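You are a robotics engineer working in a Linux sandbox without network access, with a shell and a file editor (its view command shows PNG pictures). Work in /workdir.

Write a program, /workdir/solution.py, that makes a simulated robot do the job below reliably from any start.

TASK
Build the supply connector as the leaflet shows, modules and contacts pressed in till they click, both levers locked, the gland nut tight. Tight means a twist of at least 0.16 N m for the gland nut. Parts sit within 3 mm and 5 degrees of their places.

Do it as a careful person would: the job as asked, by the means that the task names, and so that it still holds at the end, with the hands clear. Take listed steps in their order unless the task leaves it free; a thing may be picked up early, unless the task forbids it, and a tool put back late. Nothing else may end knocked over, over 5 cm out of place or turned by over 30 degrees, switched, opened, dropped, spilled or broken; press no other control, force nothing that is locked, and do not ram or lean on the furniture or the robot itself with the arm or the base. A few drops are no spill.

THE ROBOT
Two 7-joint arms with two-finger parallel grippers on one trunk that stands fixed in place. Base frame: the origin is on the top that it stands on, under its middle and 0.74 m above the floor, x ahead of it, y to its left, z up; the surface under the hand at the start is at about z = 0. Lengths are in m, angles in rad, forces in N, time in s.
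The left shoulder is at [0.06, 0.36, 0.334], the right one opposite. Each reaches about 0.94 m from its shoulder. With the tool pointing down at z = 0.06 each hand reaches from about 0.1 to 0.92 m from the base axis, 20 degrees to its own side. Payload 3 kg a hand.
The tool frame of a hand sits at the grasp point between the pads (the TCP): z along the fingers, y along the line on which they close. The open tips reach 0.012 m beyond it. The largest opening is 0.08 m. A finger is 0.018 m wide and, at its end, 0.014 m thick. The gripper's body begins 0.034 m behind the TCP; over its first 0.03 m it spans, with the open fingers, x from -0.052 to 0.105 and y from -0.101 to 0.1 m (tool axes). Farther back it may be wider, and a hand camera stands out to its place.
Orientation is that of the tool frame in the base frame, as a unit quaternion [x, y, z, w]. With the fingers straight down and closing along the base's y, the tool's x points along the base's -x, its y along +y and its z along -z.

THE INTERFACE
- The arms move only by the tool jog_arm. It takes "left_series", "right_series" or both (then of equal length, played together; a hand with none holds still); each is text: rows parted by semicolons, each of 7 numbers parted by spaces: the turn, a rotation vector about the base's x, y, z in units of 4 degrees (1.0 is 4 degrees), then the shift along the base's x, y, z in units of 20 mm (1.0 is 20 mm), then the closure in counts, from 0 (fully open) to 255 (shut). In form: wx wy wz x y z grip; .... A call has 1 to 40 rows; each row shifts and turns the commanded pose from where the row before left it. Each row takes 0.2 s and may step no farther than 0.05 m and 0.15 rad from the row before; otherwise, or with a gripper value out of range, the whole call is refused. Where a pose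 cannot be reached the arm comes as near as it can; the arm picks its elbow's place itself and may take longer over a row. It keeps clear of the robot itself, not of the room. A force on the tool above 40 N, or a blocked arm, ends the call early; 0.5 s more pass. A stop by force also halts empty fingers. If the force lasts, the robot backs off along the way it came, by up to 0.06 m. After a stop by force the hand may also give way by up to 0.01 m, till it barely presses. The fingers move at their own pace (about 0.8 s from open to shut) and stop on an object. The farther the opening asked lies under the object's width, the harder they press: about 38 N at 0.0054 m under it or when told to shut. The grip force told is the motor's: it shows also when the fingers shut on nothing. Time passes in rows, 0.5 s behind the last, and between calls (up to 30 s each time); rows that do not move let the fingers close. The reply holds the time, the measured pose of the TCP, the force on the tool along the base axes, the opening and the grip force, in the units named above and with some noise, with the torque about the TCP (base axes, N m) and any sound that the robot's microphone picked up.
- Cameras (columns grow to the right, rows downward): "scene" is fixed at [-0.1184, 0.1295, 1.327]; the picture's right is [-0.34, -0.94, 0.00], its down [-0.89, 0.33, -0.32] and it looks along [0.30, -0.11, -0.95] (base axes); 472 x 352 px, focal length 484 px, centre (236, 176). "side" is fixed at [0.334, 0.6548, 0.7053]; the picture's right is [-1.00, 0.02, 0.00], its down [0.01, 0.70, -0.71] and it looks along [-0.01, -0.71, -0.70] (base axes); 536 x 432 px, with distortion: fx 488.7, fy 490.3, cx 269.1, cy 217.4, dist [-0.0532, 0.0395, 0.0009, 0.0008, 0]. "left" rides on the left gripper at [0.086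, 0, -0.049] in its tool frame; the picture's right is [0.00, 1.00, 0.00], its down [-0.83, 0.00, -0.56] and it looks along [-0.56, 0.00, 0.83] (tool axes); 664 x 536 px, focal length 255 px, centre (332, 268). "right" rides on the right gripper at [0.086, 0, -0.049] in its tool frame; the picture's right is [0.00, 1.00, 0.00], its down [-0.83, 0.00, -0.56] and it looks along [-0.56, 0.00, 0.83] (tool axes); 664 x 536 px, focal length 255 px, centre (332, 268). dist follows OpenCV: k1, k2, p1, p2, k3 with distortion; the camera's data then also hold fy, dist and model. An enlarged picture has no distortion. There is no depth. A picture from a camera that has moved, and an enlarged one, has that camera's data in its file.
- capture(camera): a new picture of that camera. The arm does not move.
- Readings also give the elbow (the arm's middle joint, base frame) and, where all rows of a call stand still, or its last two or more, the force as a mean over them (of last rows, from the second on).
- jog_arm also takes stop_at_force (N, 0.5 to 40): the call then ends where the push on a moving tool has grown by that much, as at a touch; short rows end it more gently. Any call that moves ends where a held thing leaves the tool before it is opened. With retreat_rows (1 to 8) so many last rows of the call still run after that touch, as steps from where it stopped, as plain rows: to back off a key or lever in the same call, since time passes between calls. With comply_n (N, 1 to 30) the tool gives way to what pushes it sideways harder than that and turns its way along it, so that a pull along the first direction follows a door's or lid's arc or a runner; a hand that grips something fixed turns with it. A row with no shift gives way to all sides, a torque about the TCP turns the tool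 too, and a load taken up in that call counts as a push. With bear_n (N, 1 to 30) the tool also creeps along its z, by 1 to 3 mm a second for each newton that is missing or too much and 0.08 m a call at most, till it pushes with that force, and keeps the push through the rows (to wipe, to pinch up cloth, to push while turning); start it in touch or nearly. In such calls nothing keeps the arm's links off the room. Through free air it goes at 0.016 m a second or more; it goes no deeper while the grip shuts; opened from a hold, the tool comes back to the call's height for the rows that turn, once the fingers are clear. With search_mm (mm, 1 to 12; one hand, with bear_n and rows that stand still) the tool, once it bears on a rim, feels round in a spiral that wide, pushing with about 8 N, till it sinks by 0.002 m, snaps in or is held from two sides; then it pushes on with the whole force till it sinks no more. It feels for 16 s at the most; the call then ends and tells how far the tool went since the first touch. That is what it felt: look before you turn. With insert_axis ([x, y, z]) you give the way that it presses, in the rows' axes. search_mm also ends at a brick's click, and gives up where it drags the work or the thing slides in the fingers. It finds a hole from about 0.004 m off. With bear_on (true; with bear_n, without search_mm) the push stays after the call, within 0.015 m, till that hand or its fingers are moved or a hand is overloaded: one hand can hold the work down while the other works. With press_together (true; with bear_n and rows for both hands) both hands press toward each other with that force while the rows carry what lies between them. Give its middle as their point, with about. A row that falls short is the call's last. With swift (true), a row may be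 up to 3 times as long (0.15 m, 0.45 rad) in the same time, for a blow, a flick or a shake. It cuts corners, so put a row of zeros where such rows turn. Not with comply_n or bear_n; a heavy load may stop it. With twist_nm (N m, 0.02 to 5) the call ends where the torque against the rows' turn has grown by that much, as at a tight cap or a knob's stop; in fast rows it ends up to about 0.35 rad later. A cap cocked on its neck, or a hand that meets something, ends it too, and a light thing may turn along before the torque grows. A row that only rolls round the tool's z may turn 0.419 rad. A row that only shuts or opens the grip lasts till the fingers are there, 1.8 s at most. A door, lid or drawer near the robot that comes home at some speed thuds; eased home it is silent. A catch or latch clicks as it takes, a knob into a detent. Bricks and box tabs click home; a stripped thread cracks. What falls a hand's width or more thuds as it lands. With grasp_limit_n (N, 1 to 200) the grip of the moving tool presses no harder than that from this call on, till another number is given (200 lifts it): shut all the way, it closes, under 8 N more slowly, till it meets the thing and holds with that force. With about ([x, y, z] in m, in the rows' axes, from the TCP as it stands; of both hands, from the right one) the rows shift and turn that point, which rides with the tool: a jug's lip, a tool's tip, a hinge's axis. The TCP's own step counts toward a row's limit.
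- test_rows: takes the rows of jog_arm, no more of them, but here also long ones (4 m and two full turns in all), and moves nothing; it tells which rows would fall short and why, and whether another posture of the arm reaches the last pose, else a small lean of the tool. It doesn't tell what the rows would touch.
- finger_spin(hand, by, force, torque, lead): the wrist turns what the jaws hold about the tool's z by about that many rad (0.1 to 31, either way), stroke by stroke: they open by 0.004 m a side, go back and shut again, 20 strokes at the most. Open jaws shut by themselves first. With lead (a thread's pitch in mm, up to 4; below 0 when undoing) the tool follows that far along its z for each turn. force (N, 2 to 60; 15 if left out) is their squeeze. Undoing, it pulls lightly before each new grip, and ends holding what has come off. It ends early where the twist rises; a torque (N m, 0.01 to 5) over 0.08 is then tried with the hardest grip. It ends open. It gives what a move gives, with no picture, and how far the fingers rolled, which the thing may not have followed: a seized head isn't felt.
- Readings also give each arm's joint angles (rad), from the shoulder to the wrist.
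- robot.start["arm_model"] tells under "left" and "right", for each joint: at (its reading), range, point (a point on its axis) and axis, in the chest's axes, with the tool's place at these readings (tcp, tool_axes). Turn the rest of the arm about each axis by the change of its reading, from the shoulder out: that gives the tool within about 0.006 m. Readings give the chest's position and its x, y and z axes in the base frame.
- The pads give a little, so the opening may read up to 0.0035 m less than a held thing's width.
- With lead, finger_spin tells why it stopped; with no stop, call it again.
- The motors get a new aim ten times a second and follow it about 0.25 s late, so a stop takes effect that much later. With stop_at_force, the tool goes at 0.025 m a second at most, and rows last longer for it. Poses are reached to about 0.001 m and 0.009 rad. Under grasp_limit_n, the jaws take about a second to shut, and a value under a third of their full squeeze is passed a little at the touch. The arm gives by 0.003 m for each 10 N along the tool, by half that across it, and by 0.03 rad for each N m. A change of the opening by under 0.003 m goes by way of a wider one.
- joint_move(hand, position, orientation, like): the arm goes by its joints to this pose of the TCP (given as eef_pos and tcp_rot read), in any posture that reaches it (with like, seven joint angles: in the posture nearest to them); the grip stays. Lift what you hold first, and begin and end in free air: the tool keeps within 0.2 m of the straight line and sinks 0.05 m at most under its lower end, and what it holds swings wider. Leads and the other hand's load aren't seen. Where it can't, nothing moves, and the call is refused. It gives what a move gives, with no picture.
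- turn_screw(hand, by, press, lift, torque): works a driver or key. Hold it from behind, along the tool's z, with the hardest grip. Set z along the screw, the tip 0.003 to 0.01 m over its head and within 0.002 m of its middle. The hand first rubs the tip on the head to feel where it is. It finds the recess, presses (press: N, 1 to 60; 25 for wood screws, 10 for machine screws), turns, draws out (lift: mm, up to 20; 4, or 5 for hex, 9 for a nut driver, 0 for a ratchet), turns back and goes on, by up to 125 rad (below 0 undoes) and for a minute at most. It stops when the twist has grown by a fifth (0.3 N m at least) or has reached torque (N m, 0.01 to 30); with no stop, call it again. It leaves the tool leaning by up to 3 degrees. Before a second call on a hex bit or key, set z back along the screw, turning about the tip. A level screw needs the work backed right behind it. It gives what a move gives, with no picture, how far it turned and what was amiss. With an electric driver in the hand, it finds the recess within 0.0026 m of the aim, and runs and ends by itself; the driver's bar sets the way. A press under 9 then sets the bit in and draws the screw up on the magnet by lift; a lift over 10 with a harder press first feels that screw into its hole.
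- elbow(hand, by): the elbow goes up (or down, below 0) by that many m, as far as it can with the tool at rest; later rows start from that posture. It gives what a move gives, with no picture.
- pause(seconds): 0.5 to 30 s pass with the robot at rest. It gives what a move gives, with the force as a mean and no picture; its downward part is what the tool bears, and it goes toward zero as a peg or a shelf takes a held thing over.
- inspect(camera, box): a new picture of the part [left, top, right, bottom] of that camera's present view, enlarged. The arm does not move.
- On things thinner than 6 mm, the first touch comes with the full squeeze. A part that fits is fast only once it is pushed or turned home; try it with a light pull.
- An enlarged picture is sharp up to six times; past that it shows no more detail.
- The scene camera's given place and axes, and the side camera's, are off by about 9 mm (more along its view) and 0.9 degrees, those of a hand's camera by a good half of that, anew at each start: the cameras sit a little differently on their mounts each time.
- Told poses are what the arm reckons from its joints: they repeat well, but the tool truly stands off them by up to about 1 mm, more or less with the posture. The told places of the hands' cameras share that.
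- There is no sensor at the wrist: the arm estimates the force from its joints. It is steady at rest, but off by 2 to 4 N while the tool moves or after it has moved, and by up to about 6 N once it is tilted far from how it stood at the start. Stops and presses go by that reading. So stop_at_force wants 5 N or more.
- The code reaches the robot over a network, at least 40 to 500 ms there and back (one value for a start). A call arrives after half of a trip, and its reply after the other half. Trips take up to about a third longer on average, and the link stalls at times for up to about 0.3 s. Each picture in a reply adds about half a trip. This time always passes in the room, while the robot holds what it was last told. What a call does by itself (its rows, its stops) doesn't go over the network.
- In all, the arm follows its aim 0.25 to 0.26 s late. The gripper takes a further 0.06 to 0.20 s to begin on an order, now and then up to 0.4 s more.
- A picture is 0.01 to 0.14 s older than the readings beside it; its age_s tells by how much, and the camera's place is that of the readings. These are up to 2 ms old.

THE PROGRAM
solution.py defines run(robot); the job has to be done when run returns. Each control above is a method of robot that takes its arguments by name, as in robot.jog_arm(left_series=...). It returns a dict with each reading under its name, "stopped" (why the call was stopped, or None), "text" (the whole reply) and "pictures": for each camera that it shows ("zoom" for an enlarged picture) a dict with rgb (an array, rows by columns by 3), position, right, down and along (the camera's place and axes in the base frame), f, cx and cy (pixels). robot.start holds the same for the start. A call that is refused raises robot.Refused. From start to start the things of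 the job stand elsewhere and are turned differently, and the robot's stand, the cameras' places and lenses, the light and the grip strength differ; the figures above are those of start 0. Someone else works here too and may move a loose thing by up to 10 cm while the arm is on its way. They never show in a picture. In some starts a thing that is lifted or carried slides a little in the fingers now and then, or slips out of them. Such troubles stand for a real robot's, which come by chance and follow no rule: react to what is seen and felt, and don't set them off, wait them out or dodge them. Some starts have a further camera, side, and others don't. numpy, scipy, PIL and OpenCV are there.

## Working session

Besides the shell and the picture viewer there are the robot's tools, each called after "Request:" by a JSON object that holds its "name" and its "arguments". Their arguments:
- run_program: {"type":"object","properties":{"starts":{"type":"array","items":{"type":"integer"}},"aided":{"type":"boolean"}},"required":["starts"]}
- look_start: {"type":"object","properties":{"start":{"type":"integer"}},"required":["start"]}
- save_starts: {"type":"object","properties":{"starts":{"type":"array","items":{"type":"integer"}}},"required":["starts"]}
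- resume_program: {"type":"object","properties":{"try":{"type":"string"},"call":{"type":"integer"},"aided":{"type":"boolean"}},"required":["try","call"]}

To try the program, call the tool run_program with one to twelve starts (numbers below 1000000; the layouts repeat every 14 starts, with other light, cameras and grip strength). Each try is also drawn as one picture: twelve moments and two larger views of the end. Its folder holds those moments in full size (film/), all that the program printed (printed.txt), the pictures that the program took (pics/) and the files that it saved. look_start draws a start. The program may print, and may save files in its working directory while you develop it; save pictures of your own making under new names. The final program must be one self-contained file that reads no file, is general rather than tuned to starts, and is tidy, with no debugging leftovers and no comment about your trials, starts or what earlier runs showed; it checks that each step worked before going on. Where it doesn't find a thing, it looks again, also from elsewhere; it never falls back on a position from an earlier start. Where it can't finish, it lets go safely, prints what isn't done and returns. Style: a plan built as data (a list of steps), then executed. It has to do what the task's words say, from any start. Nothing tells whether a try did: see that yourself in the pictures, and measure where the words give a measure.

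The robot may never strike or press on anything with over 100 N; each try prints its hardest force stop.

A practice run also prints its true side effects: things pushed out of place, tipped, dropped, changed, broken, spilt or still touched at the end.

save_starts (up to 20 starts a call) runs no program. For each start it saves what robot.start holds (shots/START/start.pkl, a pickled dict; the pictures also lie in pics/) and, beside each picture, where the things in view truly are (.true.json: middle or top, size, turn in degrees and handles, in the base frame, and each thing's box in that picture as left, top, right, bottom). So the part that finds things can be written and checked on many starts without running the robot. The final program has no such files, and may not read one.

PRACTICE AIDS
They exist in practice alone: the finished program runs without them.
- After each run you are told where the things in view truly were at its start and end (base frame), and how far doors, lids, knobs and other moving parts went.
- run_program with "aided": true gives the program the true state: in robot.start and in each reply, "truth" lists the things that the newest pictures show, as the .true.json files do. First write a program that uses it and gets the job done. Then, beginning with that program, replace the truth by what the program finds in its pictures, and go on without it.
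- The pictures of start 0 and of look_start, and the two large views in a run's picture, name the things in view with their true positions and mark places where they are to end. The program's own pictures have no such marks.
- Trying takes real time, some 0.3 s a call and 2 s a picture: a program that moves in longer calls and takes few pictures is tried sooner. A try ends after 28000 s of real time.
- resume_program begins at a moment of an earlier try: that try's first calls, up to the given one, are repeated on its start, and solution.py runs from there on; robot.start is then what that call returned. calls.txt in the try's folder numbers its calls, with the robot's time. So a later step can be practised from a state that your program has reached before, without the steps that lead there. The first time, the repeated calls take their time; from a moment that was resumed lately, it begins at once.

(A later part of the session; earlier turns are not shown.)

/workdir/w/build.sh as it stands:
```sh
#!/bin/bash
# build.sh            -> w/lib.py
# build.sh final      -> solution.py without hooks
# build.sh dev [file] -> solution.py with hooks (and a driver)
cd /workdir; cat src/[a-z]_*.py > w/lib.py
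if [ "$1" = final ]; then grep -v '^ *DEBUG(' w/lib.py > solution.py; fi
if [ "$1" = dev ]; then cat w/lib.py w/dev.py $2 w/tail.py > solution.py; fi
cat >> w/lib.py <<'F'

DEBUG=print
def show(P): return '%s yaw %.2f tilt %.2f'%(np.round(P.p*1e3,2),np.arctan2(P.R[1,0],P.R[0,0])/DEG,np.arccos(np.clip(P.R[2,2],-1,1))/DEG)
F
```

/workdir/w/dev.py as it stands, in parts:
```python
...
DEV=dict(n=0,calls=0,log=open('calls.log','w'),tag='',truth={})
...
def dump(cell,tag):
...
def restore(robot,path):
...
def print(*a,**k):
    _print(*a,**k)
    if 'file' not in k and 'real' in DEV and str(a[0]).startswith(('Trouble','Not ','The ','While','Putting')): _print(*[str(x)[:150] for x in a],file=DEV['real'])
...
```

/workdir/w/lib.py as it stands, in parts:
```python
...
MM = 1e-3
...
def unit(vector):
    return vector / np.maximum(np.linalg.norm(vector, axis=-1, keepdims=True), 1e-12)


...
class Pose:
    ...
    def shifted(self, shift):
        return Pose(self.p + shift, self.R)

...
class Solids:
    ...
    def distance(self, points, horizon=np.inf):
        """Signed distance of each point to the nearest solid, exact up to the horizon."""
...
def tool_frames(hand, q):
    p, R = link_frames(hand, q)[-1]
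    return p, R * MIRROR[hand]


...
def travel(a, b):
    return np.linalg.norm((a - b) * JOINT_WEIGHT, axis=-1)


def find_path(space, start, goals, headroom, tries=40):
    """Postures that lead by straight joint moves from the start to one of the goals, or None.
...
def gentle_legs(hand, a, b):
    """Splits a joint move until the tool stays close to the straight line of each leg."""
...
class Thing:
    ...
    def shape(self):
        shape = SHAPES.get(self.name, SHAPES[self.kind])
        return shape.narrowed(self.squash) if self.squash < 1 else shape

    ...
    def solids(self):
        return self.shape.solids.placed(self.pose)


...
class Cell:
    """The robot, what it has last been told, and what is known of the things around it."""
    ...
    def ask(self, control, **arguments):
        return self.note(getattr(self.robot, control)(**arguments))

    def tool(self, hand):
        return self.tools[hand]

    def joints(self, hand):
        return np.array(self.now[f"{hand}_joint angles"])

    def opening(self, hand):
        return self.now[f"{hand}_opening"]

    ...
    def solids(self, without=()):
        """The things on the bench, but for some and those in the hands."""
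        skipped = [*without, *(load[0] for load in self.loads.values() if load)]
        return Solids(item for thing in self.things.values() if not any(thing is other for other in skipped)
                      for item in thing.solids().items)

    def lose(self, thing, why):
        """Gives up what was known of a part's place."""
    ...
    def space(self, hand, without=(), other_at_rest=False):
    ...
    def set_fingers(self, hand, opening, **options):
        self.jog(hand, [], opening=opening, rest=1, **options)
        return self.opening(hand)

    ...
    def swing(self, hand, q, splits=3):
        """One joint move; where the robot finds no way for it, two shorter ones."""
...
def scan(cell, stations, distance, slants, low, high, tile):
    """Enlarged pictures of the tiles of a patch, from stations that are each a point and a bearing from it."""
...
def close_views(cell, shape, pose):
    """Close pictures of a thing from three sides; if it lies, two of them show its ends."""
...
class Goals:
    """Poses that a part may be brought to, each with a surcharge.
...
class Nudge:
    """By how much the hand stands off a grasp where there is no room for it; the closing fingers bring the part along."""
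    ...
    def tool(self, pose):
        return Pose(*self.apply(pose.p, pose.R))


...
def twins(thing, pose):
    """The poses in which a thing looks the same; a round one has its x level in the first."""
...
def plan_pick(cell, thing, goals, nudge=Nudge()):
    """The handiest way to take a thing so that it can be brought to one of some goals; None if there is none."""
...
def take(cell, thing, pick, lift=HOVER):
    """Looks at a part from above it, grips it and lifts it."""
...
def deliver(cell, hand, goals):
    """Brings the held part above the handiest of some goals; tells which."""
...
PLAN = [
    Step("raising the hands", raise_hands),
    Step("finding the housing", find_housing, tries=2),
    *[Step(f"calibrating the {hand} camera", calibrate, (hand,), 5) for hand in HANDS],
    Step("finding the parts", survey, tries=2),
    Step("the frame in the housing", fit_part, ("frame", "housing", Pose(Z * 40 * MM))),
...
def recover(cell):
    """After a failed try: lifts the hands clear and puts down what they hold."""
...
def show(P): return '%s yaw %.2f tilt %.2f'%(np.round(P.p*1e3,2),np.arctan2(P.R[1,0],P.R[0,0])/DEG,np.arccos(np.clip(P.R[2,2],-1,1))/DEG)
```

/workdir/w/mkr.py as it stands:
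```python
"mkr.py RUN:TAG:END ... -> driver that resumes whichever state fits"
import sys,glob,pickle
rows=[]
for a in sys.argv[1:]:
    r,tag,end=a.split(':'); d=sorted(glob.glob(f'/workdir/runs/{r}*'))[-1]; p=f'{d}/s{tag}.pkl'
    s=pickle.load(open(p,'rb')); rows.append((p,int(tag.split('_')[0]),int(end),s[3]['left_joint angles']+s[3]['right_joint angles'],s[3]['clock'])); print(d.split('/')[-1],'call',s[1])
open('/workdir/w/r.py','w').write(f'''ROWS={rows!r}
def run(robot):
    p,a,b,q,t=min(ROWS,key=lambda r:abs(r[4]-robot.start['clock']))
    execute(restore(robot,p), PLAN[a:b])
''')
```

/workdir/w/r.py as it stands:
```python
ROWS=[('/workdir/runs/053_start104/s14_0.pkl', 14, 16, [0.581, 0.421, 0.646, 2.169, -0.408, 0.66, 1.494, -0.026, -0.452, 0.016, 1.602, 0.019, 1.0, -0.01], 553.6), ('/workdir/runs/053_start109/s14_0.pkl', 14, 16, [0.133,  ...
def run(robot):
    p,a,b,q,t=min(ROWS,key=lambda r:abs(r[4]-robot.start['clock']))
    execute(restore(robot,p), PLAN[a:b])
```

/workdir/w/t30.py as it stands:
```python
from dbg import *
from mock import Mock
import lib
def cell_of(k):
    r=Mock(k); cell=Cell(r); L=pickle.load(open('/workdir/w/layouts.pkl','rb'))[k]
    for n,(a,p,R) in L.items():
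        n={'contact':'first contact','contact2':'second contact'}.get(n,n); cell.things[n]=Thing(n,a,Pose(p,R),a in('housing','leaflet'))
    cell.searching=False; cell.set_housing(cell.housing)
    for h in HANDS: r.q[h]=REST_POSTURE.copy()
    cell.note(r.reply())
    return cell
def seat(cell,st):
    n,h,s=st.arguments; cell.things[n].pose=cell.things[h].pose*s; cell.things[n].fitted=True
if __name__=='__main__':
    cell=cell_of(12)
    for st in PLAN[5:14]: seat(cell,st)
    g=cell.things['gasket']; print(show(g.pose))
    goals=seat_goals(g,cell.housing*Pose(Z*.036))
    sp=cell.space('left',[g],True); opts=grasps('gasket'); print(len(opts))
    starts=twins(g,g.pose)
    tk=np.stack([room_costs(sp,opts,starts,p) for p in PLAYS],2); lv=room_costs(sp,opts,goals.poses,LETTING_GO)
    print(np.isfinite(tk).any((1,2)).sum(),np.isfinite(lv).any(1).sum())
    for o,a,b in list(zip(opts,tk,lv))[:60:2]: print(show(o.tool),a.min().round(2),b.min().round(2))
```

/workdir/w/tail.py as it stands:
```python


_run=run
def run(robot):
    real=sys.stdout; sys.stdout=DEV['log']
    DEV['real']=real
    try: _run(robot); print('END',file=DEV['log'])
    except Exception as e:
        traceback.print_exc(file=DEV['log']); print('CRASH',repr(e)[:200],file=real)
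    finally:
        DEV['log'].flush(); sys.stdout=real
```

```bash
cd /workdir/w && (python t31.py 0 1 2 3 4 5 6 > a.txt 2>&1 &  python t31.py 7 8 9 10 11 12 13 > b.txt 2>&1; wait); cat a.txt b.txt
```

```text
0 fram:l0/w38+16/l0(16s) beig:r0/w30+16/l0(3s) blue:l0/w30+16/l0 blac:r0/w30+16/l0 gree:r0/w30+16/l0 oran:Fr35/w30+16/l2 whit:l0/w30+16/l0 firs:l0/w11+16/l0(12s) seco:l0/w11+16/l0(5s) gask:z6l15/w57+16/l7(9s) hood:r0/w55+16/l0(4s) plug:l0/w18+16/l2(6s) nut:l0/w34+16/l0(5s)
1 fram:l0/w38+16/l0 beig:l0/w30+16/l0 blue:l0/w30+16/l0 blac:s0,0RE[r15/w18+16]@[460. 140.]!l0/w30+16/l0(26s) gree:l15/w30+16/l0 oran:l0/w30+16/l0 whit:s0,0RE[l0/w18+16]@[420. -60.]!l0/w30+16/l0(6s) firs:l0/w11+16/l0(7s) seco:l35/w11+16/l0(5s) gask:Fz6r15/w57+16/l7(6s) hood:r15/w55+16/l0 plug:r15/w18+16/l3(10s) nut:r15/w34+16/l0
2 fram:l0/w38+16/l0 beig:Fr30/w18+16/l0 blue:Fl0/w30+16/l7 blac:r0/w30+16/l0 gree:l0/w30+16/l0 oran:r0/w30+16/l0 whit:r15/w30+16/l0 firs:l0/w11+16/l0(6s) seco:l0/w11+16/l0(6s) gask:z6l15/w57+16/l7 hood:r0/w55+16/l0 plug:l15/w18+16/l3 nut:r0/w34+16/l0(4s)
3 fram:l0/w38+16/l0 beig:l15/w30+16/l0 blue:l0/w30+16/l0 blac:l0/w30+16/l0 gree:l0/w30+16/l0 oran:l0/w30+16/l0 whit:l0/w30+16/l0 firs:l0/w11+16/l0(8s) seco:r15/w11+16/l0(16s) gask:Fz6r15/w57+16/l7(3s) hood:r15/w55+16/l0 plug:r15/w18+16/l3(8s) nut:r15/w34+16/l0
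4 fram:l0/w38+16/l0 beig:l0/w30+16/l0 blue:r0/w30+16/l0 blac:l0/w30+16/l0 gree:s-17,0RE[r35/w30+16]@[420. -60.]!l0/w30+16/l0(9s) oran:l15/w30+16/l0 whit:l0/w30+16/l0 firs:l0/w11+16/l0(6s) seco:l15/w11+16/l0(4s) gask:Fz6r15/w57+16/l7(4s) hood:l15/w55+16/l0 plug:r15/w18+16/l3(10s) nut:r15/w34+16/l0(5s)
5 fram:l0/w38+16/l0 beig:l0/w30+16/l0 blue:l0/w30+16/l0 blac:r0/w30+16/l0(3s) gree:l0/w30+16/l0 oran:Fl0/w30+16/l0(3s) whit:l0/w30+16/l0 firs:l0/w11+16/l0(8s) seco:Fr15/w11+16/l0(30s) gask:s0,0RE[r0/w5+16]@[ 400. -120.]!z10l0/w57+16/l0(52s) hood:r15/w55+16/l0 plug:r15/w18+16/l3(9s) nut:r15/w34+16/l0(4s)
6 fram:l0/w38+16/l0 beig:l50/w30+16/l2 blue:l60/w30+16/l0 blac:l0/w30+16/l0 gree:l15/w30+16/l0(3s) oran:s0,0RE[r0/w18+16]@[420. -80.]!l0/w30+16/l0(16s) whit:l0/w30+16/l0 firs:l0/w11+16/l0(4s) seco:l30/w11+16/l0(4s) gask:Fz6r15/w57+16/l7(3s) hood:r35/w55+16/l0 plug:r15/w18+16/l3(8s) nut:r15/w34+16/l0(4s)
7 fram:l0/w38+16/l0(15s) beig:r0/w18+16/l0(3s) blue:l0/w30+16/l0 blac:l0/w30+16/l0 gree:l0/w30+16/l0 oran:s0,0RE[r0/w18+10]@[440. 200.]!l0/w30+16/l0(16s) whit:l15/w30+16/l0 firs:l0/w11+16/l0(12s) seco:r50/w11+16/l0(9s) gask:z6l15/w57+16/l7(9s) hood:Fr35/w27+16/l0(4s) plug:l0/w18+16/l2(5s) nut:Fr15/w34+16/l0(5s)
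8 fram:l0/w38+16/l0 beig:r0/w30+16/l0 blue:l0/w30+16/l0 blac:r0/w30+16/l0 gree:r15/w30+16/l0 oran:r0/w30+16/l0 whit:l0/w30+16/l0 firs:l15/w11+16/l0(10s) seco:l0/w11+16/l0(7s) gask:z6l15/w57+16/l7 hood:r0/w27+16/l0 plug:l0/w18+16/l2(8s) nut:r0/w34+16/l0
9 fram:l0/w43+6/l0 beig:r0/w30+16/l0 blue:l0/w30+16/l0 blac:Fl15/w30+16/l0 gree:l0/w30+16/l0 oran:l30/w30+16/l0 whit:l0/w30+16/l0 firs:l15/w11+16/l0(10s) seco:s-17,-12RE[r145/w8+34]@[425. 341.]!l40/w11+16/l0(46s) gask:s0,0RE[l0/w5+16]@[480. 410.]!z10l0/w57+16/l0(22s) hood:l0/w55+16/l0 plug:r0/w18+16/l2 nut:r0/w34+16/l0
10 fram:l0/w38+16/l0 beig:Fl0/w30+16/l0 blue:s0,0RE[r90/w36+16]@[ 429. -164.]!Fr60/w30+16/l7(16s) blac:r0/w30+16/l0 gree:r0/w30+16/l0 oran:l0/w30+16/l0 whit:l0/w30+16/l0 firs:l0/w11+16/l0(7s) seco:l0/w11+16/l0(4s) gask:z6l15/w57+16/l7 hood:r0/w55+16/l0 plug:r0/w18+16/l2(4s) nut:l30/w34+16/l0
11 fram:l0/w38+16/l0 beig:l0/w30+16/l0 blue:r15/w30+16/l0 blac:r15/w30+16/l0 gree:l0/w30+16/l0 oran:l15/w30+16/l0 whit:r0/w30+16/l0 firs:l0/w11+16/l0(8s) seco:l0/w11+16/l0(6s) gask:s0,0RE[l0/w5+16]@[480. 360.]!z10l0/w57+16/l0(22s) hood:r0/w55+16/l0 plug:r0/w18+16/l2(4s) nut:r0/w34+16/l0
12 fram:l0/w38+16/l0 beig:l0/w30+16/l0 blue:r15/w30+16/l0 blac:r0/w30+16/l0 gree:l0/w30+16/l0 oran:r0/w30+16/l0 whit:r15/w30+16/l0 firs:l0/w11+16/l0(5s) seco:l0/w11+16/l0(7s) gask:s0,0RE[l35/w5+10]@[460. 280.]!z10l0/w57+16/l0(13s) hood:r0/w55+16/l0 plug:r0/w18+16/l2(3s) nut:l0/w34+16/l0
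13 fram:r15/w38+16/l0(3s) beig:l35/w30+16/l2 blue:l0/w30+16/l0 blac:l35/w30+16/l0(3s) gree:l0/w30+16/l0 oran:l0/w30+16/l0 whit:l0/w30+16/l0 firs:l0/w11+16/l0(8s) seco:r15/w11+16/l0(6s) gask:s0,0RE[l15/w5+10]@[480. 250.]!z10l0/w57+16/l0(25s) hood:r40/w27+16/l0 plug:l0/w18+16/l2(7s) nut:l15/w34+16/l0
```

```bash
cd /workdir/w && cat > drop.py <<'E'

DROP_KINDS=None
_go=Cell.go
def go(self,hand,goals):
    callers=[f.name for f in traceback.extract_stack()[-4:-1]]
    load=self.loads[hand]
    if load and callers[-2:]==['put_in','deliver'] and load[0].name not in DEV.setdefault('dropped',[]) and (not DROP_KINDS or load[0].kind in DROP_KINDS):
        DEV['dropped'].append(load[0].name)
        rng=np.random.default_rng(int(self.now['clock']*10)); space=self.space(hand)
        for headroom,tries in ((0.06,30),(0.15,60),(0.35,250)):
            path=find_path(space,self.joints(hand),goals[:4],headroom,tries)
            if path: break
        Q=np.concatenate([np.linspace(a,b,int(travel(a,b)/0.05)+2) for a,b in zip([self.joints(hand),*path],path)])
        k=int(rng.uniform(0.05,0.97)*len(Q)); last=self.joints(hand); run_=0
        marks=np.cumsum([int(travel(a,b)/0.05)+2 for a,b in zip([self.joints(hand),*path],path)])
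        for b in [*[p for p,m in zip(path,marks) if m<=k],Q[k]]:
            for q in gentle_legs(hand,last,b): self.swing(hand,q)
            last=b
        v=tool_frames(hand,Q[min(k+4,len(Q)-1)])[0]-tool_frames(hand,Q[k])[0]; v=unit(v+1e-9)*min(np.linalg.norm(v),0.02)/0.02/2
        g=round(255*(1-min(load[0].width+0.008,0.08)/0.08)); row='0 0 0 %.3f %.3f %.3f %d'
        print('DROP',load[0].name,'from',show(self.tool(hand)*load[1]),'at %.2f'%(k/len(Q)),file=DEV['log'])
        self.ask('jog_arm',**{hand+'_series':';'.join([row%(*v,255),row%(*v,g),row%(0,0,0,g),row%(0,0,0,g)])},grasp_limit_n=200)
        self.ask('pause',seconds=1.0); self.aims[hand]=self.tool(hand); DEV['want']=load[0].name
        self.set_fingers(hand,0)
        self.lose(load[0],'slipped out of the fingers')
    return _go(self,hand,goals)
Cell.go=go
_take_stock=take_stock
def take_stock(cell,views,low,high):
    w=DEV.get('want')
    if w:
        key=w.split()[0] if 'module' in w else w.split()[-1]
        for t in DEV.get('alltruth',{}).values():
            if key in t['name'] and 'rest' not in t['name'] and 'rack' not in t['name']: print('TRUE',t['name'],t['centre'],t.get('size'),file=DEV['log'])
        print('VIEWS',views[0].id if views else None,views[-1].id if views else None,low,high,file=DEV['log'])
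    _take_stock(cell,views,low,high)
    if w and w in cell.things: print('GOT',w,show(cell.things[w].pose),'middle',(cell.things[w].middle*1e3).round(1),file=DEV['log'])
_ask2=Cell.ask
def ask2(self,control,**k):
    r=_ask2(self,control,**k)
    if control=='pause': DEV['alltruth']={}
    if control in('inspect','capture'):
        for t in r.get('truth') or []: DEV.setdefault('alltruth',{})[t['name']+str(np.round(t['centre'],2))]=t
    return r
Cell.ask=ask2
E
./build.sh dev w/drop.py; python -c "
import json;print(json.load(open('/workdir/shots/6/pics/000_scene.true.json')) if 0 else '')"; ls ../shots/6 ../shots/6/pics | head -20; python - <<'E'
import json,glob
f=glob.glob('/workdir/shots/6/**/*scene*.true.json',recursive=True)[0]
d=json.load(open(f)); d=d if isinstance(d,list) else d.get('things',d)
print([t for t in d if 'beige' in t['name']])
E
```

```text
../shots/6:
pics
start.pkl

../shots/6/pics:
000_left.json
000_left.png
000_left.true.json
000_right.json
000_right.png
000_right.true.json
000_scene.json
000_scene.png
000_scene.true.json
000_side.json
000_side.png
000_side.true.json
[{'name': 'beige signal module', 'centre': [0.375, 0.076, 0.009], 'size': [0.018, 0.03, 0.036], 'yaw': 25.0, 'tilt': 90, 'foot_top_z': [0.0, 0.018], 'box': [153, 152, 171, 171]}]
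```

Request:
{"name": "run_program", "arguments": {"starts": [56,57,58], "aided": true}}

```text
start 56: the program ran to its end; ended at 501 s after 293 calls; force stops 0; side effects: none; picture: runs/057_start56/film.png
truly, at the start (base frame, m): module frame middle [0.367, 0.086, 0.009], turned -79.0 degrees; red gasket middle [0.216, -0.255, 0.013], turned -95.0 degrees; connector hood middle [0.449, -0.334, 0.04], turned -97.0 degrees; blue gland plug middle [0.35, -0.139, 0.012], turned -155.0 degrees; beige signal module middle [0.371, 0.259, 0.018], turned 15.0 degrees; blue air module middle [0.131, -0.084, 0.018], turned -38.0 degrees; black power module middle [0.263, 0.19, 0.018], turned 6.0 degrees; green data module middle [0.234, 0.285, 0.022], turned 26.0 degrees; orange motor module middle [0.039, 0.22, 0.018], turned -63.0 degrees; white coax module middle [0.446, 0.172, 0.018], turned -126.0 degrees; power contact middle [0.323, -0.054, 0.017], turned 4.0 degrees; gland nut middle [0.349, -0.339, 0.013], turned -115.0 degrees; connector leaflet middle [0.624, 0.056, 0.133], turned -77.0 degrees; left locking lever middle [0.255, 0.123, 0.027], turned to 48.0 degrees (shut 0.0, open 48.0)
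truly, at the end (base frame, m): module frame middle [0.414, 0.153, 0.009], turned -87.0 degrees; red gasket middle [0.216, -0.255, 0.013], turned -95.0 degrees; connector hood middle [0.449, -0.334, 0.04], turned -97.0 degrees; blue gland plug middle [0.35, -0.139, 0.012], turned -155.0 degrees; beige signal module middle [0.371, 0.259, 0.018], turned 15.0 degrees; blue air module middle [0.131, -0.084, 0.018], turned -38.0 degrees; black power module middle [0.263, 0.19, 0.018], turned 6.0 degrees; green data module middle [0.234, 0.285, 0.022], turned 26.0 degrees; orange motor module middle [0.039, 0.22, 0.018], turned -63.0 degrees; white coax module middle [0.479, 0.172, 0.018], turned -135.0 degrees; power contact middle [0.323, -0.054, 0.017], turned 4.0 degrees; gland nut middle [0.349, -0.339, 0.013], turned -115.0 degrees
truly, parts that move: left locking lever turns from 0 (shut) to 48 (open) degrees: 48 at the start, 48 to 48 on the way, 48 at the end; right locking lever turns from 0 (shut) to 48 (open) degrees: 48 at the start, 48 to 48 on the way, 48 at the end
Trouble with the frame in the housing: the frame slipped out of the fingers
Trouble with the frame in the housing: the frame cannot be gripped where it seems to lie
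Trouble with the frame in the housing: the frame cannot be gripped where it seems to lie
Trouble with the frame in the housing: the frame cannot be gripped where it seems to lie
Trouble with the frame in the housing: the frame cannot be gripped where it seems to lie
Trouble with the frame in the housing: the frame cannot be gripped where it seems to lie
Trouble with the frame in the housing: the frame cannot be gripped where it seems to lie
Not done: the frame in the housing; the beige module in the frame; the blue module in the frame; the black module in the frame; the green module in the frame; t

start 57: the program ran to its end; ended at 1264 s after 818 calls; force stops 0; side effects: none; picture: runs/057_start57/film.png
truly, at the start (base frame, m): module frame middle [0.379, -0.127, 0.009], turned -77.0 degrees; red gasket middle [0.218, -0.478, 0.013], turned -78.0 degrees; connector hood middle [0.386, -0.585, 0.04], turned 124.0 degrees; blue gland plug middle [0.214, -0.61, 0.012], turned 105.0 degrees; beige signal module middle [0.385, 0.045, 0.018], turned 37.0 degrees; blue air module middle [0.391, 0.192, 0.018], turned -156.0 degrees; black power module middle [0.051, 0.169, 0.018], turned 45.0 degrees; green data module middle [0.114, -0.032, 0.018], turned 116.0 degrees; orange motor module middle [0.46, -0.124, 0.018], turned 27.0 degrees; white coax module middle [0.444, 0.019, 0.018], turned -96.0 degrees; power contact middle [0.157, -0.156, 0.017], turned -80.0 degrees; power contact middle [0.183, -0.356, 0.017], turned 63.0 degrees; gland nut middle [0.222, -0.71, 0.013], turned 2.0 degrees; connector leaflet middle [0.607, -0.157, 0.133], turned -89.0 degrees; gasket rest middle [0.218, -0.478, 0.005], turned -78.0 degrees;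 contact rack middle [0.37, -0.265, 0.009], turned -90.0 degrees
truly, at the end (base frame, m): module frame middle [0.256, -0.175, 0.049], turned -90.0 degrees; red gasket middle [0.218, -0.478, 0.013], turned -78.0 degrees; connector hood middle [0.386, -0.585, 0.04], turned 124.0 degrees; blue gland plug middle [0.214, -0.61, 0.012], turned 105.0 degrees; beige signal module middle [0.256, -0.128, 0.061], turned 90.0 degrees; blue air module middle [0.256, -0.148, 0.061], turned -90.0 degrees; black power module middle [0.255, -0.169, 0.061], turned -90.0 degrees; green data module middle [0.256, -0.19, 0.061], turned 90.0 degrees; orange motor module middle [0.388, 0.251, 0.015], turned 1.0 degrees; white coax module middle [0.444, 0.019, 0.018], turned -96.0 degrees; power contact middle [0.157, -0.156, 0.017], turned -80.0 degrees; power contact middle [0.183, -0.356, 0.017], turned 63.0 degrees; gland nut middle [0.222, -0.71, 0.013], turned 2.0 degrees
truly, parts that move: left locking lever turns from 0 (shut) to 48 (open) degrees: 48 at the start, 48 to 48 on the way, 48 at the end; right locking lever turns from 0 (shut) to 48 (open) degrees: 48 at the start, 48 to 48 on the way, 48 at the end
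Trouble with the frame in the housing: the frame slipped out of the fingers
Trouble with the beige module in the frame: the beige module slipped out of the fingers
Trouble with the blue module in the frame: the blue module slipped out of the fingers
Trouble with the black module in the frame: the black module slipped out of the fingers
Trouble with the black module in the frame: the black module does not go home
Trouble with the green module in the frame: the green module slipped out of the fingers
Trouble with the orange module in the frame: the orange module slipped out of the fingers
Trouble with the orange module in the frame: the orange module was not between the fingers
Trouble with the orange module in the frame: the orange module has shifted
Trouble with the orange module in the frame: the orange module has shifted
Trouble with the orange module in the frame: the orange module was not between the fingers
Trouble with the orange module in the frame: the orange module has shifted
Trouble with the orange module in the frame: the orange module is not where it was
Not done: the orange module in the frame; the white module in the frame; the first contact in the black module; the second contact in the black module; the gask

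start 58: the program ran to its end; ended at 412 s after 264 calls; force stops 0; side effects: none; picture: runs/057_start58/film.png
truly, at the start (base frame, m): module frame middle [0.368, 0.004, 0.009], turned 89.0 degrees; red gasket middle [0.277, -0.366, 0.013], turned -96.0 degrees; connector hood middle [0.426, -0.464, 0.04], turned 149.0 degrees; blue gland plug middle [0.151, -0.23, 0.012], turned 119.0 degrees; beige signal module middle [0.07, -0.058, 0.018], turned 19.0 degrees; blue air module middle [0.042, 0.129, 0.018], turned 60.0 degrees; black power module middle [0.248, 0.132, 0.022], turned -81.0 degrees; green data module middle [0.334, 0.137, 0.022], turned -60.0 degrees; orange motor module middle [0.304, 0.342, 0.018], turned -170.0 degrees; white coax module middle [0.151, 0.235, 0.018], turned 136.0 degrees; power contact middle [0.433, 0.159, 0.017], turned 3.0 degrees; power contact middle [0.441, -0.105, 0.017], turned 41.0 degrees; gland nut middle [0.253, -0.55, 0.013], turned -73.0 degrees; connector leaflet middle [0.61, -0.064, 0.133], turned -98.0 degrees; gasket rest middle [0.277, -0.366, 0.005], turned -96.0 degrees
truly, at the end (base frame, m): module frame middle [0.255, -0.076, 0.049], turned -90.0 degrees; red gasket middle [0.277, -0.366, 0.013], turned -96.0 degrees; connector hood middle [0.426, -0.464, 0.04], turned 149.0 degrees; blue gland plug middle [0.151, -0.23, 0.012], turned 119.0 degrees; beige signal module middle [0.171, -0.16, 0.015], turned 35.0 degrees; blue air module middle [0.042, 0.129, 0.018], turned 60.0 degrees; black power module middle [0.248, 0.132, 0.022], turned -81.0 degrees; green data module middle [0.334, 0.137, 0.022], turned -60.0 degrees; orange motor module middle [0.304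, 0.342, 0.018], turned -170.0 degrees; white coax module middle [0.151, 0.235, 0.018], turned 136.0 degrees; power contact middle [0.433, 0.159, 0.017], turned 3.0 degrees; power contact middle [0.441, -0.105, 0.017], turned 41.0 degrees; gland nut middle [0.253, -0.55, 0.013], turned -73.0 degrees
truly, parts that move: left locking lever turns from 0 (shut) to 48 (open) degrees: 48 at the start, 48 to 48 on the way, 48 at the end; right locking lever turns from 0 (shut) to 48 (open) degrees: 48 at the start, 48 to 48 on the way, 48 at the end
Trouble with the frame in the housing: the frame slipped out of the fingers
Trouble with the beige module in the frame: the beige module slipped out of the fingers
Trouble with the beige module in the frame: the beige module is not where it was
Trouble with the beige module in the frame: the beige module is not where it was
Trouble with the beige module in the frame: the beige module has shifted
Trouble with the beige module in the frame: the beige module was not between the fingers
Trouble with the beige module in the frame: the beige module has shifted
Trouble with the beige module in the frame: the beige module was not between the fingers
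Not done: the beige module in the frame; the blue module in the frame; the black module in the frame; the green module in the frame; the orange module in the fr
```

```bash
cd /workdir; cat > w/dl.sh <<'E'
#!/bin/bash
# dl.sh RUN from-pattern : drop log
sed -n "/${2:-.}/,\$p" /workdir/runs/$1/calls.log | grep "^DROP\|^TRUE\|^GOT\|^VIEWS\|^Trouble\|examined\|^pick\|^loose\|^gripped\|^  cand\|^  round" | uniq | sed 's/np.float64//; s/, Nudge(skew=0.0, offset=0.0, leeway=0.0)//; s/Trouble with [^:]*:/T:/' | cut -c1-${W:-150}
E
chmod +x w/dl.sh; w/dl.sh 057_start56 DROP | head -14; echo; w/dl.sh 057_start57 "DROP orange" | head -34;  echo; w/dl.sh 057_start58 "DROP beige" | head -34
```

```text
DROP frame from [321.28 121.66  99.39] yaw 7.96 tilt 9.17 at 0.24
T: the frame slipped out of the fingers
TRUE module frame [0.414, 0.153, 0.009] [0.137, 0.038, 0.018]
VIEWS 49 52 [ 0.1579 -0.0144] [0.4579 0.2856]
  cand frame [412.94 149.24  18.  ] yaw -176.76 tilt 180.00 0.97
    examined 3 level [413.38 149.38  16.79] yaw -176.59 tilt 180.00 0.62 askew [413.38 149.37  16.61] yaw -176.52 tilt 178.34 0.65 288
  round frame [0.8  0.17 0.18 0.31] [0.5  0.1  0.09 0.1 ]
  cand module [227.44 249.27  13.  ] yaw -86.78 tilt 90.00 0.65
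    examined 3 level [225.16 245.39  14.58] yaw -86.94 tilt 90.00 0.14 askew [221.06 245.19  19.65] yaw -93.33 tilt 118.44 0.19 279
  cand module [277.37 139.71  19.  ] yaw 90.32 tilt 90.00 0.64
    examined 3 level [281.88 140.87  21.3 ] yaw 90.01 tilt 90.00 0.24 askew [280.63 142.94  20.75] yaw 89.46 tilt 92.10 0.26 279
  cand module [277.31 145.67  25.  ] yaw 0.97 tilt 90.00 0.61
    examined 3 level [281.32 148.96  26.64] yaw 0.00 tilt 90.00 0.19 askew [282.56 152.57  32.91] yaw -119.13 tilt 95.34 0.23 286
  cand module [248.78 118.45  19.  ] yaw 90.39 tilt 90.00 0.71

DROP orange module from [354.54  -5.52 121.12] yaw 65.74 tilt 21.25 at 0.44
T: the orange module slipped out of the fingers
TRUE orange motor module [0.388, 0.248, 0.015] [0.018, 0.03, 0.036]
VIEWS 225 228 [ 0.1952 -0.1793] [0.4952 0.1207]
  cand module [291.96 -53.04  10.  ] yaw -1.52 tilt 0.00 0.60
    examined 3 level [292.95 -55.43  11.59] yaw 0.12 tilt 0.00 0.17 askew [293.75 -55.38   8.19] yaw 0.07 tilt 13.29 0.25 353
  cand module [319.44  36.83  13.  ] yaw 0.60 tilt 90.00 0.60
    examined 3 level [324.33  33.17  14.08] yaw 0.15 tilt 90.00 0.20 askew [328.4   34.34  23.24] yaw -2.54 tilt 121.37 0.27 233
  cand module [279.55 -61.01  19.  ] yaw 92.17 tilt 90.00 0.59
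    examined 3 level [282.04 -58.12  20.32] yaw 89.93 tilt 90.00 0.23 askew [281.9  -60.91  22.6 ] yaw 90.19 tilt 95.95 0.26 288
  cand module [278.18 -54.11  25.  ] yaw 0.71 tilt 90.00 0.58
    examined 3 level [278.21 -54.08  25.65] yaw 0.32 tilt 90.00 0.19 askew [277.22 -59.01  23.64] yaw 90.95 tilt 90.22 0.29 298
  cand module [ 268.65 -100.44   34.  ] yaw 2.38 tilt 0.00 0.75
    examined 3 level [267.1  -98.13  35.03] yaw -0.16 tilt 0.00 0.19 askew [ 262.73 -107.43   34.39] yaw 0.41 tilt 12.88 0.23 343
  cand module [ 263.65 -105.67   48.  ] yaw 1.09 tilt 0.00 0.68
    examined 3 level [ 263.63 -108.11   47.76] yaw -0.09 tilt 0.00 0.25 askew [ 262.39 -111.2    43.83] yaw 0.60 tilt 2.69 0.26 344
  cand module [237.58 -80.09  10.  ] yaw -89.58 tilt 0.00 0.64
    examined 3 level [233.88 -78.84   9.85] yaw -91.10 tilt 0.00 0.18 askew [232.43 -75.76   5.05] yaw -89.39 tilt 9.68 0.21 279
  cand module [248.78 -74.2   41.  ] yaw 89.90 tilt 90.00 0.62
    examined 3 level [248.98 -76.4   39.61] yaw 89.56 tilt 90.00 0.25 askew [251.19 -77.82  37.37] yaw 90.71 tilt 89.48 0.28 284
  cand module [ 245.55 -106.7    73.  ] yaw 2.21 tilt 90.00 0.62
    examined 3 level [ 241.33 -104.86   73.26] yaw -0.30 tilt 90.00 0.25 askew [ 239.72 -106.12   71.45] yaw 77.38 tilt 88.37 0.30 279
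TRUE orange motor module [0.388, 0.248, 0.015] [0.018, 0.03, 0.036]
VIEWS 250 283 [-0.035  -0.7604] [0.5452 0.3996]
  cand module [385.32 243.92   0.  ] yaw -88.66 tilt 0.00 0.88
  round orange module [0.29 0.13] [0.07 0.  ]
GOT orange module [385.32 243.89   0.  ] yaw -88.57 tilt 0.00 middle [385.3 243.9  18.4]
pick orange module ('left', '[ 0.   0.  35.5] yaw 90.00 tilt 180.00', 46, (2.6))
loose orange module [382.81 248.11   0.25] yaw 91.68 tilt 0.00 moved [-2.5  4.2  0.2] 0.38 148
gripped 34.7 [0.4863 0.3894 0.955 ]
T: the orange module was not between the fingers
TRUE orange motor module [0.388, 0.249, 0.015] [0.018, 0.03, 0.036]
VIEWS 285 288 [0.2328 0.0981] [0.5328 0.3981]
  cand module [387.72 250.24   0.  ] yaw -88.25 tilt 0.00 1.01

DROP beige module from [130.21 -87.18  55.81] yaw 108.00 tilt 10.41 at 0.11
T: the beige module slipped out of the fingers
TRUE beige signal module [0.17, -0.159, 0.015] [0.018, 0.03, 0.036]
VIEWS 67 70 [-0.0033 -0.2396] [0.2967 0.0604]
  cand module [ 168.83 -157.43    0.  ] yaw -54.75 tilt 0.00 0.95
  round beige module [0.22 0.1 ] [0.03 0.  ]
GOT beige module [ 168.82 -157.42    0.  ] yaw -54.73 tilt 0.00 middle [ 168.8 -157.4   18.4]
pick beige module ('left', '[ 0.   0.  30.5] yaw 90.00 tilt 180.00', 46, (1.5))
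loose beige module [ 172.45 -159.85   -2.83] yaw -55.01 tilt 0.00 moved [ 3.6 -2.4 -2.8] 0.27 168
T: the beige module is not where it was
TRUE beige signal module [0.17, -0.159, 0.015] [0.018, 0.03, 0.036]
VIEWS 72 75 [ 0.0188 -0.3074] [ 0.3188 -0.0074]
  cand module [ 169.62 -159.12   -0.  ] yaw -54.91 tilt 0.00 0.93
  round beige module [0.23 0.06] [0.02 0.  ]
GOT beige module [ 169.6  -159.12   -0.  ] yaw -54.91 tilt 0.00 middle [ 169.6 -159.1   18.4]
pick beige module ('left', '[ 0.   0.  30.5] yaw -90.00 tilt 180.00', 46, (1.9))
loose beige module [ 174.63 -157.55    0.66] yaw 125.27 tilt 0.00 moved [5.  1.6 0.7] 0.31 168
T: the beige module is not where it was
TRUE beige signal module [0.17, -0.159, 0.015] [0.018, 0.03, 0.036]
VIEWS 77 80 [ 0.0196 -0.3091] [ 0.3196 -0.0091]
  cand module [ 169.42 -159.19    0.  ] yaw -54.96 tilt 0.00 0.91
  round beige module [0.19 0.07] [0.02 0.  ]
GOT beige module [ 169.41 -159.21    0.  ] yaw -54.98 tilt 0.00 middle [ 169.4 -159.2   18.4]
pick beige module ('left', '[ 0.   0.  35.5] yaw -90.00 tilt 180.00', 46, (2.5))
loose beige module [ 175.23 -157.39    1.4 ] yaw 125.13 tilt 0.00 moved [5.8 1.8 1.4] 0.32 168
T: the beige module has shifted
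pick beige module ('left', '[ 0.   0.  30.5] yaw -90.00 tilt 180.00', 46, (4.5))
loose beige module [ 175.15 -157.25    0.9 ] yaw 125.27 tilt 0.00 moved [-0.1  0.1 -0.5] 0.29 168
gripped 35.1 [-0.0525  0.0536  0.4009]
T: the beige module was not between the fingers
TRUE beige signal module [0.171, -0.16, 0.015] [0.018, 0.03, 0.036]
VIEWS 83 86 [ 0.0252 -0.3073] [ 0.3252 -0.0073]
  cand module [ 170.82 -160.21    0.  ] yaw -55.70 tilt 0.00 0.91
  round beige module [0.21 0.09] [0.02 0.  ]
```

```bash
cd /workdir/w && cat > col.py <<'E'

def truth_of(cell,name,near):
    key=name.split()[0] if 'module' in name else name.split()[-1]
    c=[t for t in DEV['truth'] if key in t['name'] and not any(k in t['name'] for k in('rest','rack')) and ('frame' in t['name'])==(key=='frame') and t['centre'] not in DEV.setdefault('taken',[])]
    if key=='contact': c=[t for t in c if all(np.linalg.norm(th.middle-t['centre'])>.006 for th in cell.things.values() if th.kind=='contact')]
    return min(c,key=lambda t:np.linalg.norm(np.subtract(t['centre'],near))) if c else None
def run(robot):
    p,a,b,q,t=min(ROWS,key=lambda r:abs(r[4]-robot.start['clock']))
    cell=restore(robot,p); rng=np.random.default_rng(int(t*10)); cases=[]
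    for step in PLAN[a:b]:
        if step.action is not fit_part: continue
        name,host,seat=step.arguments
        try:
            thing=cell.things[name]; hp=cell.housing*Pose(Z*{'housing':0,'frame':.04,'black module':.043,'hood':.0}[host])
            seatp=hp*seat if host!='hood' else cell.housing*Pose(Z*.06)
            up=seatp.shifted(Z*0.045); goals=Goals([pp for pp in twins(thing,up)],np.zeros(len(twins(thing,up))),0.01)
            pick=plan_pick(cell,thing,goals)
            if not pick: print('no pick',name); continue
            take(cell,thing,pick); hand=pick.hand
            d=unit((thing.middle-up.p)*[1,1,0]); off=d*rng.uniform(0.02,0.11)+Z*0.012
            deliver(cell,hand,Goals([pp.shifted(off) for pp in goals.poses],goals.surcharges,0.005))
            load=cell.loads[hand]; g=round(255*(1-min(load[0].width+0.008,0.08)/0.08)); row='0 0 0 %.3f %.3f %.3f %d'; v=-d*0.4
            start=cell.tool(hand)*load[1]
            cell.ask('jog_arm',**{hand+'_series':';'.join([row%(*v,255),row%(*v,g),row%(0,0,0,g),row%(0,0,0,g)])},grasp_limit_n=200)
            cell.ask('pause',seconds=1.5); cell.aims[hand]=cell.tool(hand); cell.openings[hand]=cell.opening(hand)
            try: cell.lose(thing,'')
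            except Lost: pass
            recover(cell); cell.searching=True; point=cell.last_seen
            column = np.linspace(point * [1, 1, 0], point * [1, 1, 0] + Z * 0.14, 15)
            top = max([column[0], *column[cell.solids().distance(column) < 5 * MM]], key=lambda place: place[2])
            low, high = point[:2] - 0.15, point[:2] + 0.15; tr=None; views=[]
            for bearing in (180,90,0,-90):
                views+=scan(cell,[(top,bearing)],0.3-top[2]/2,(18,28),low,high,0.3); tr=truth_of(cell,name,point) or tr
            close=[]
            if tr:
                DEV['taken'].append(tr['centre']); close=close_views(cell,thing.shape,Pose(np.array(tr['centre'])-thing.shape.middle))
            cell.searching=False
            cases.append(dict(name=name,kind=thing.kind,start=start.p,wide=[v.id for v in views],close=[v.id for v in close],low=low,high=high,truth=tr))
            print('CASE',name,(start.p*1e3).round(),tr and (tr['centre'],tr.get('tilt'),tr.get('foot_top_z')),file=DEV['real']); pickle.dump(cases,open('cases.pkl','wb'))
        except (Trouble,KeyError) as e:
            print('skip',name,e); recover(cell)
E
python mkr.py 053_start100:8_0:20 053_start106:10_0:20 053_start109:5_0:20 && head -1 r.py > c.py && cat col.py >> c.py && ./build.sh dev w/c.py
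```

```text
053_start100 call 165
053_start106 call 233
053_start109 call 77
```

```bash
cd /workdir; ls; ls w | head -150; wc -l w/src/*.py 2>/dev/null || wc -l src/*.py
```

```text
pics
runs
shots
solution.py
src
start0
w
a.txt
b.txt
ba.py
build.sh
c.py
calib.pkl
cmp.py
col.py
dbg.py
dev.py
dl.sh
drop.py
e.py
e1.py
e2.py
e3.py
e4.py
e5.py
e6.py
e7.py
e8.py
ed.py
he0.pkl
k0.py
layouts.pkl
lib.py
lib0.py
log.sh
m0.png
m12.png
m4.png
m8.png
meas.py
mklay.py
mkr.py
mock.py
mont.py
mounts.pkl
o1.txt
o2.txt
p1.py
p2.py
pfit.py
r.py
st.png
stitch.py
t1.py
t10.py
t11.py
t12.py
t13.py
t14.py
t15.py
t16.py
t17.py
t18.py
t19.py
t2.py
t20.py
t21.py
t22.py
t23.py
t24.py
t25.py
t26.py
t27.py
t28.py
t29.py
t3.py
t30.py
t31.out
t31.py
t32.py
t33.py
t34.py
t35.py
t36.py
t37.py
t38.py
t39.py
t4.py
t40.py
t41.py
t42.py
t43.py
t44.py
t45.py
t46.py
t47.py
t48.py
t49.py
t5.py
t50.py
t51.py
t52.py
t53.py
t54.py
t6.py
t60.py
t61.py
t62.py
t63.py
t64.py
t7.py
t70.py
t71.py
t72.py
t73.py
t74.py
t75.py
t8.py
t80.py
t9.py
tail.py
truth.py
v.png
x1.py
   161 src/a_head.py
   143 src/b_kin.py
   185 src/c_parts.py
   215 src/d_sight.py
   139 src/e_paths.py
   289 src/f_cell.py
   225 src/g_find.py
   326 src/g_survey.py
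   236 src/h_grasps.py
   506 src/i_skills.py
   107 src/z_plan.py
  2532 total
```

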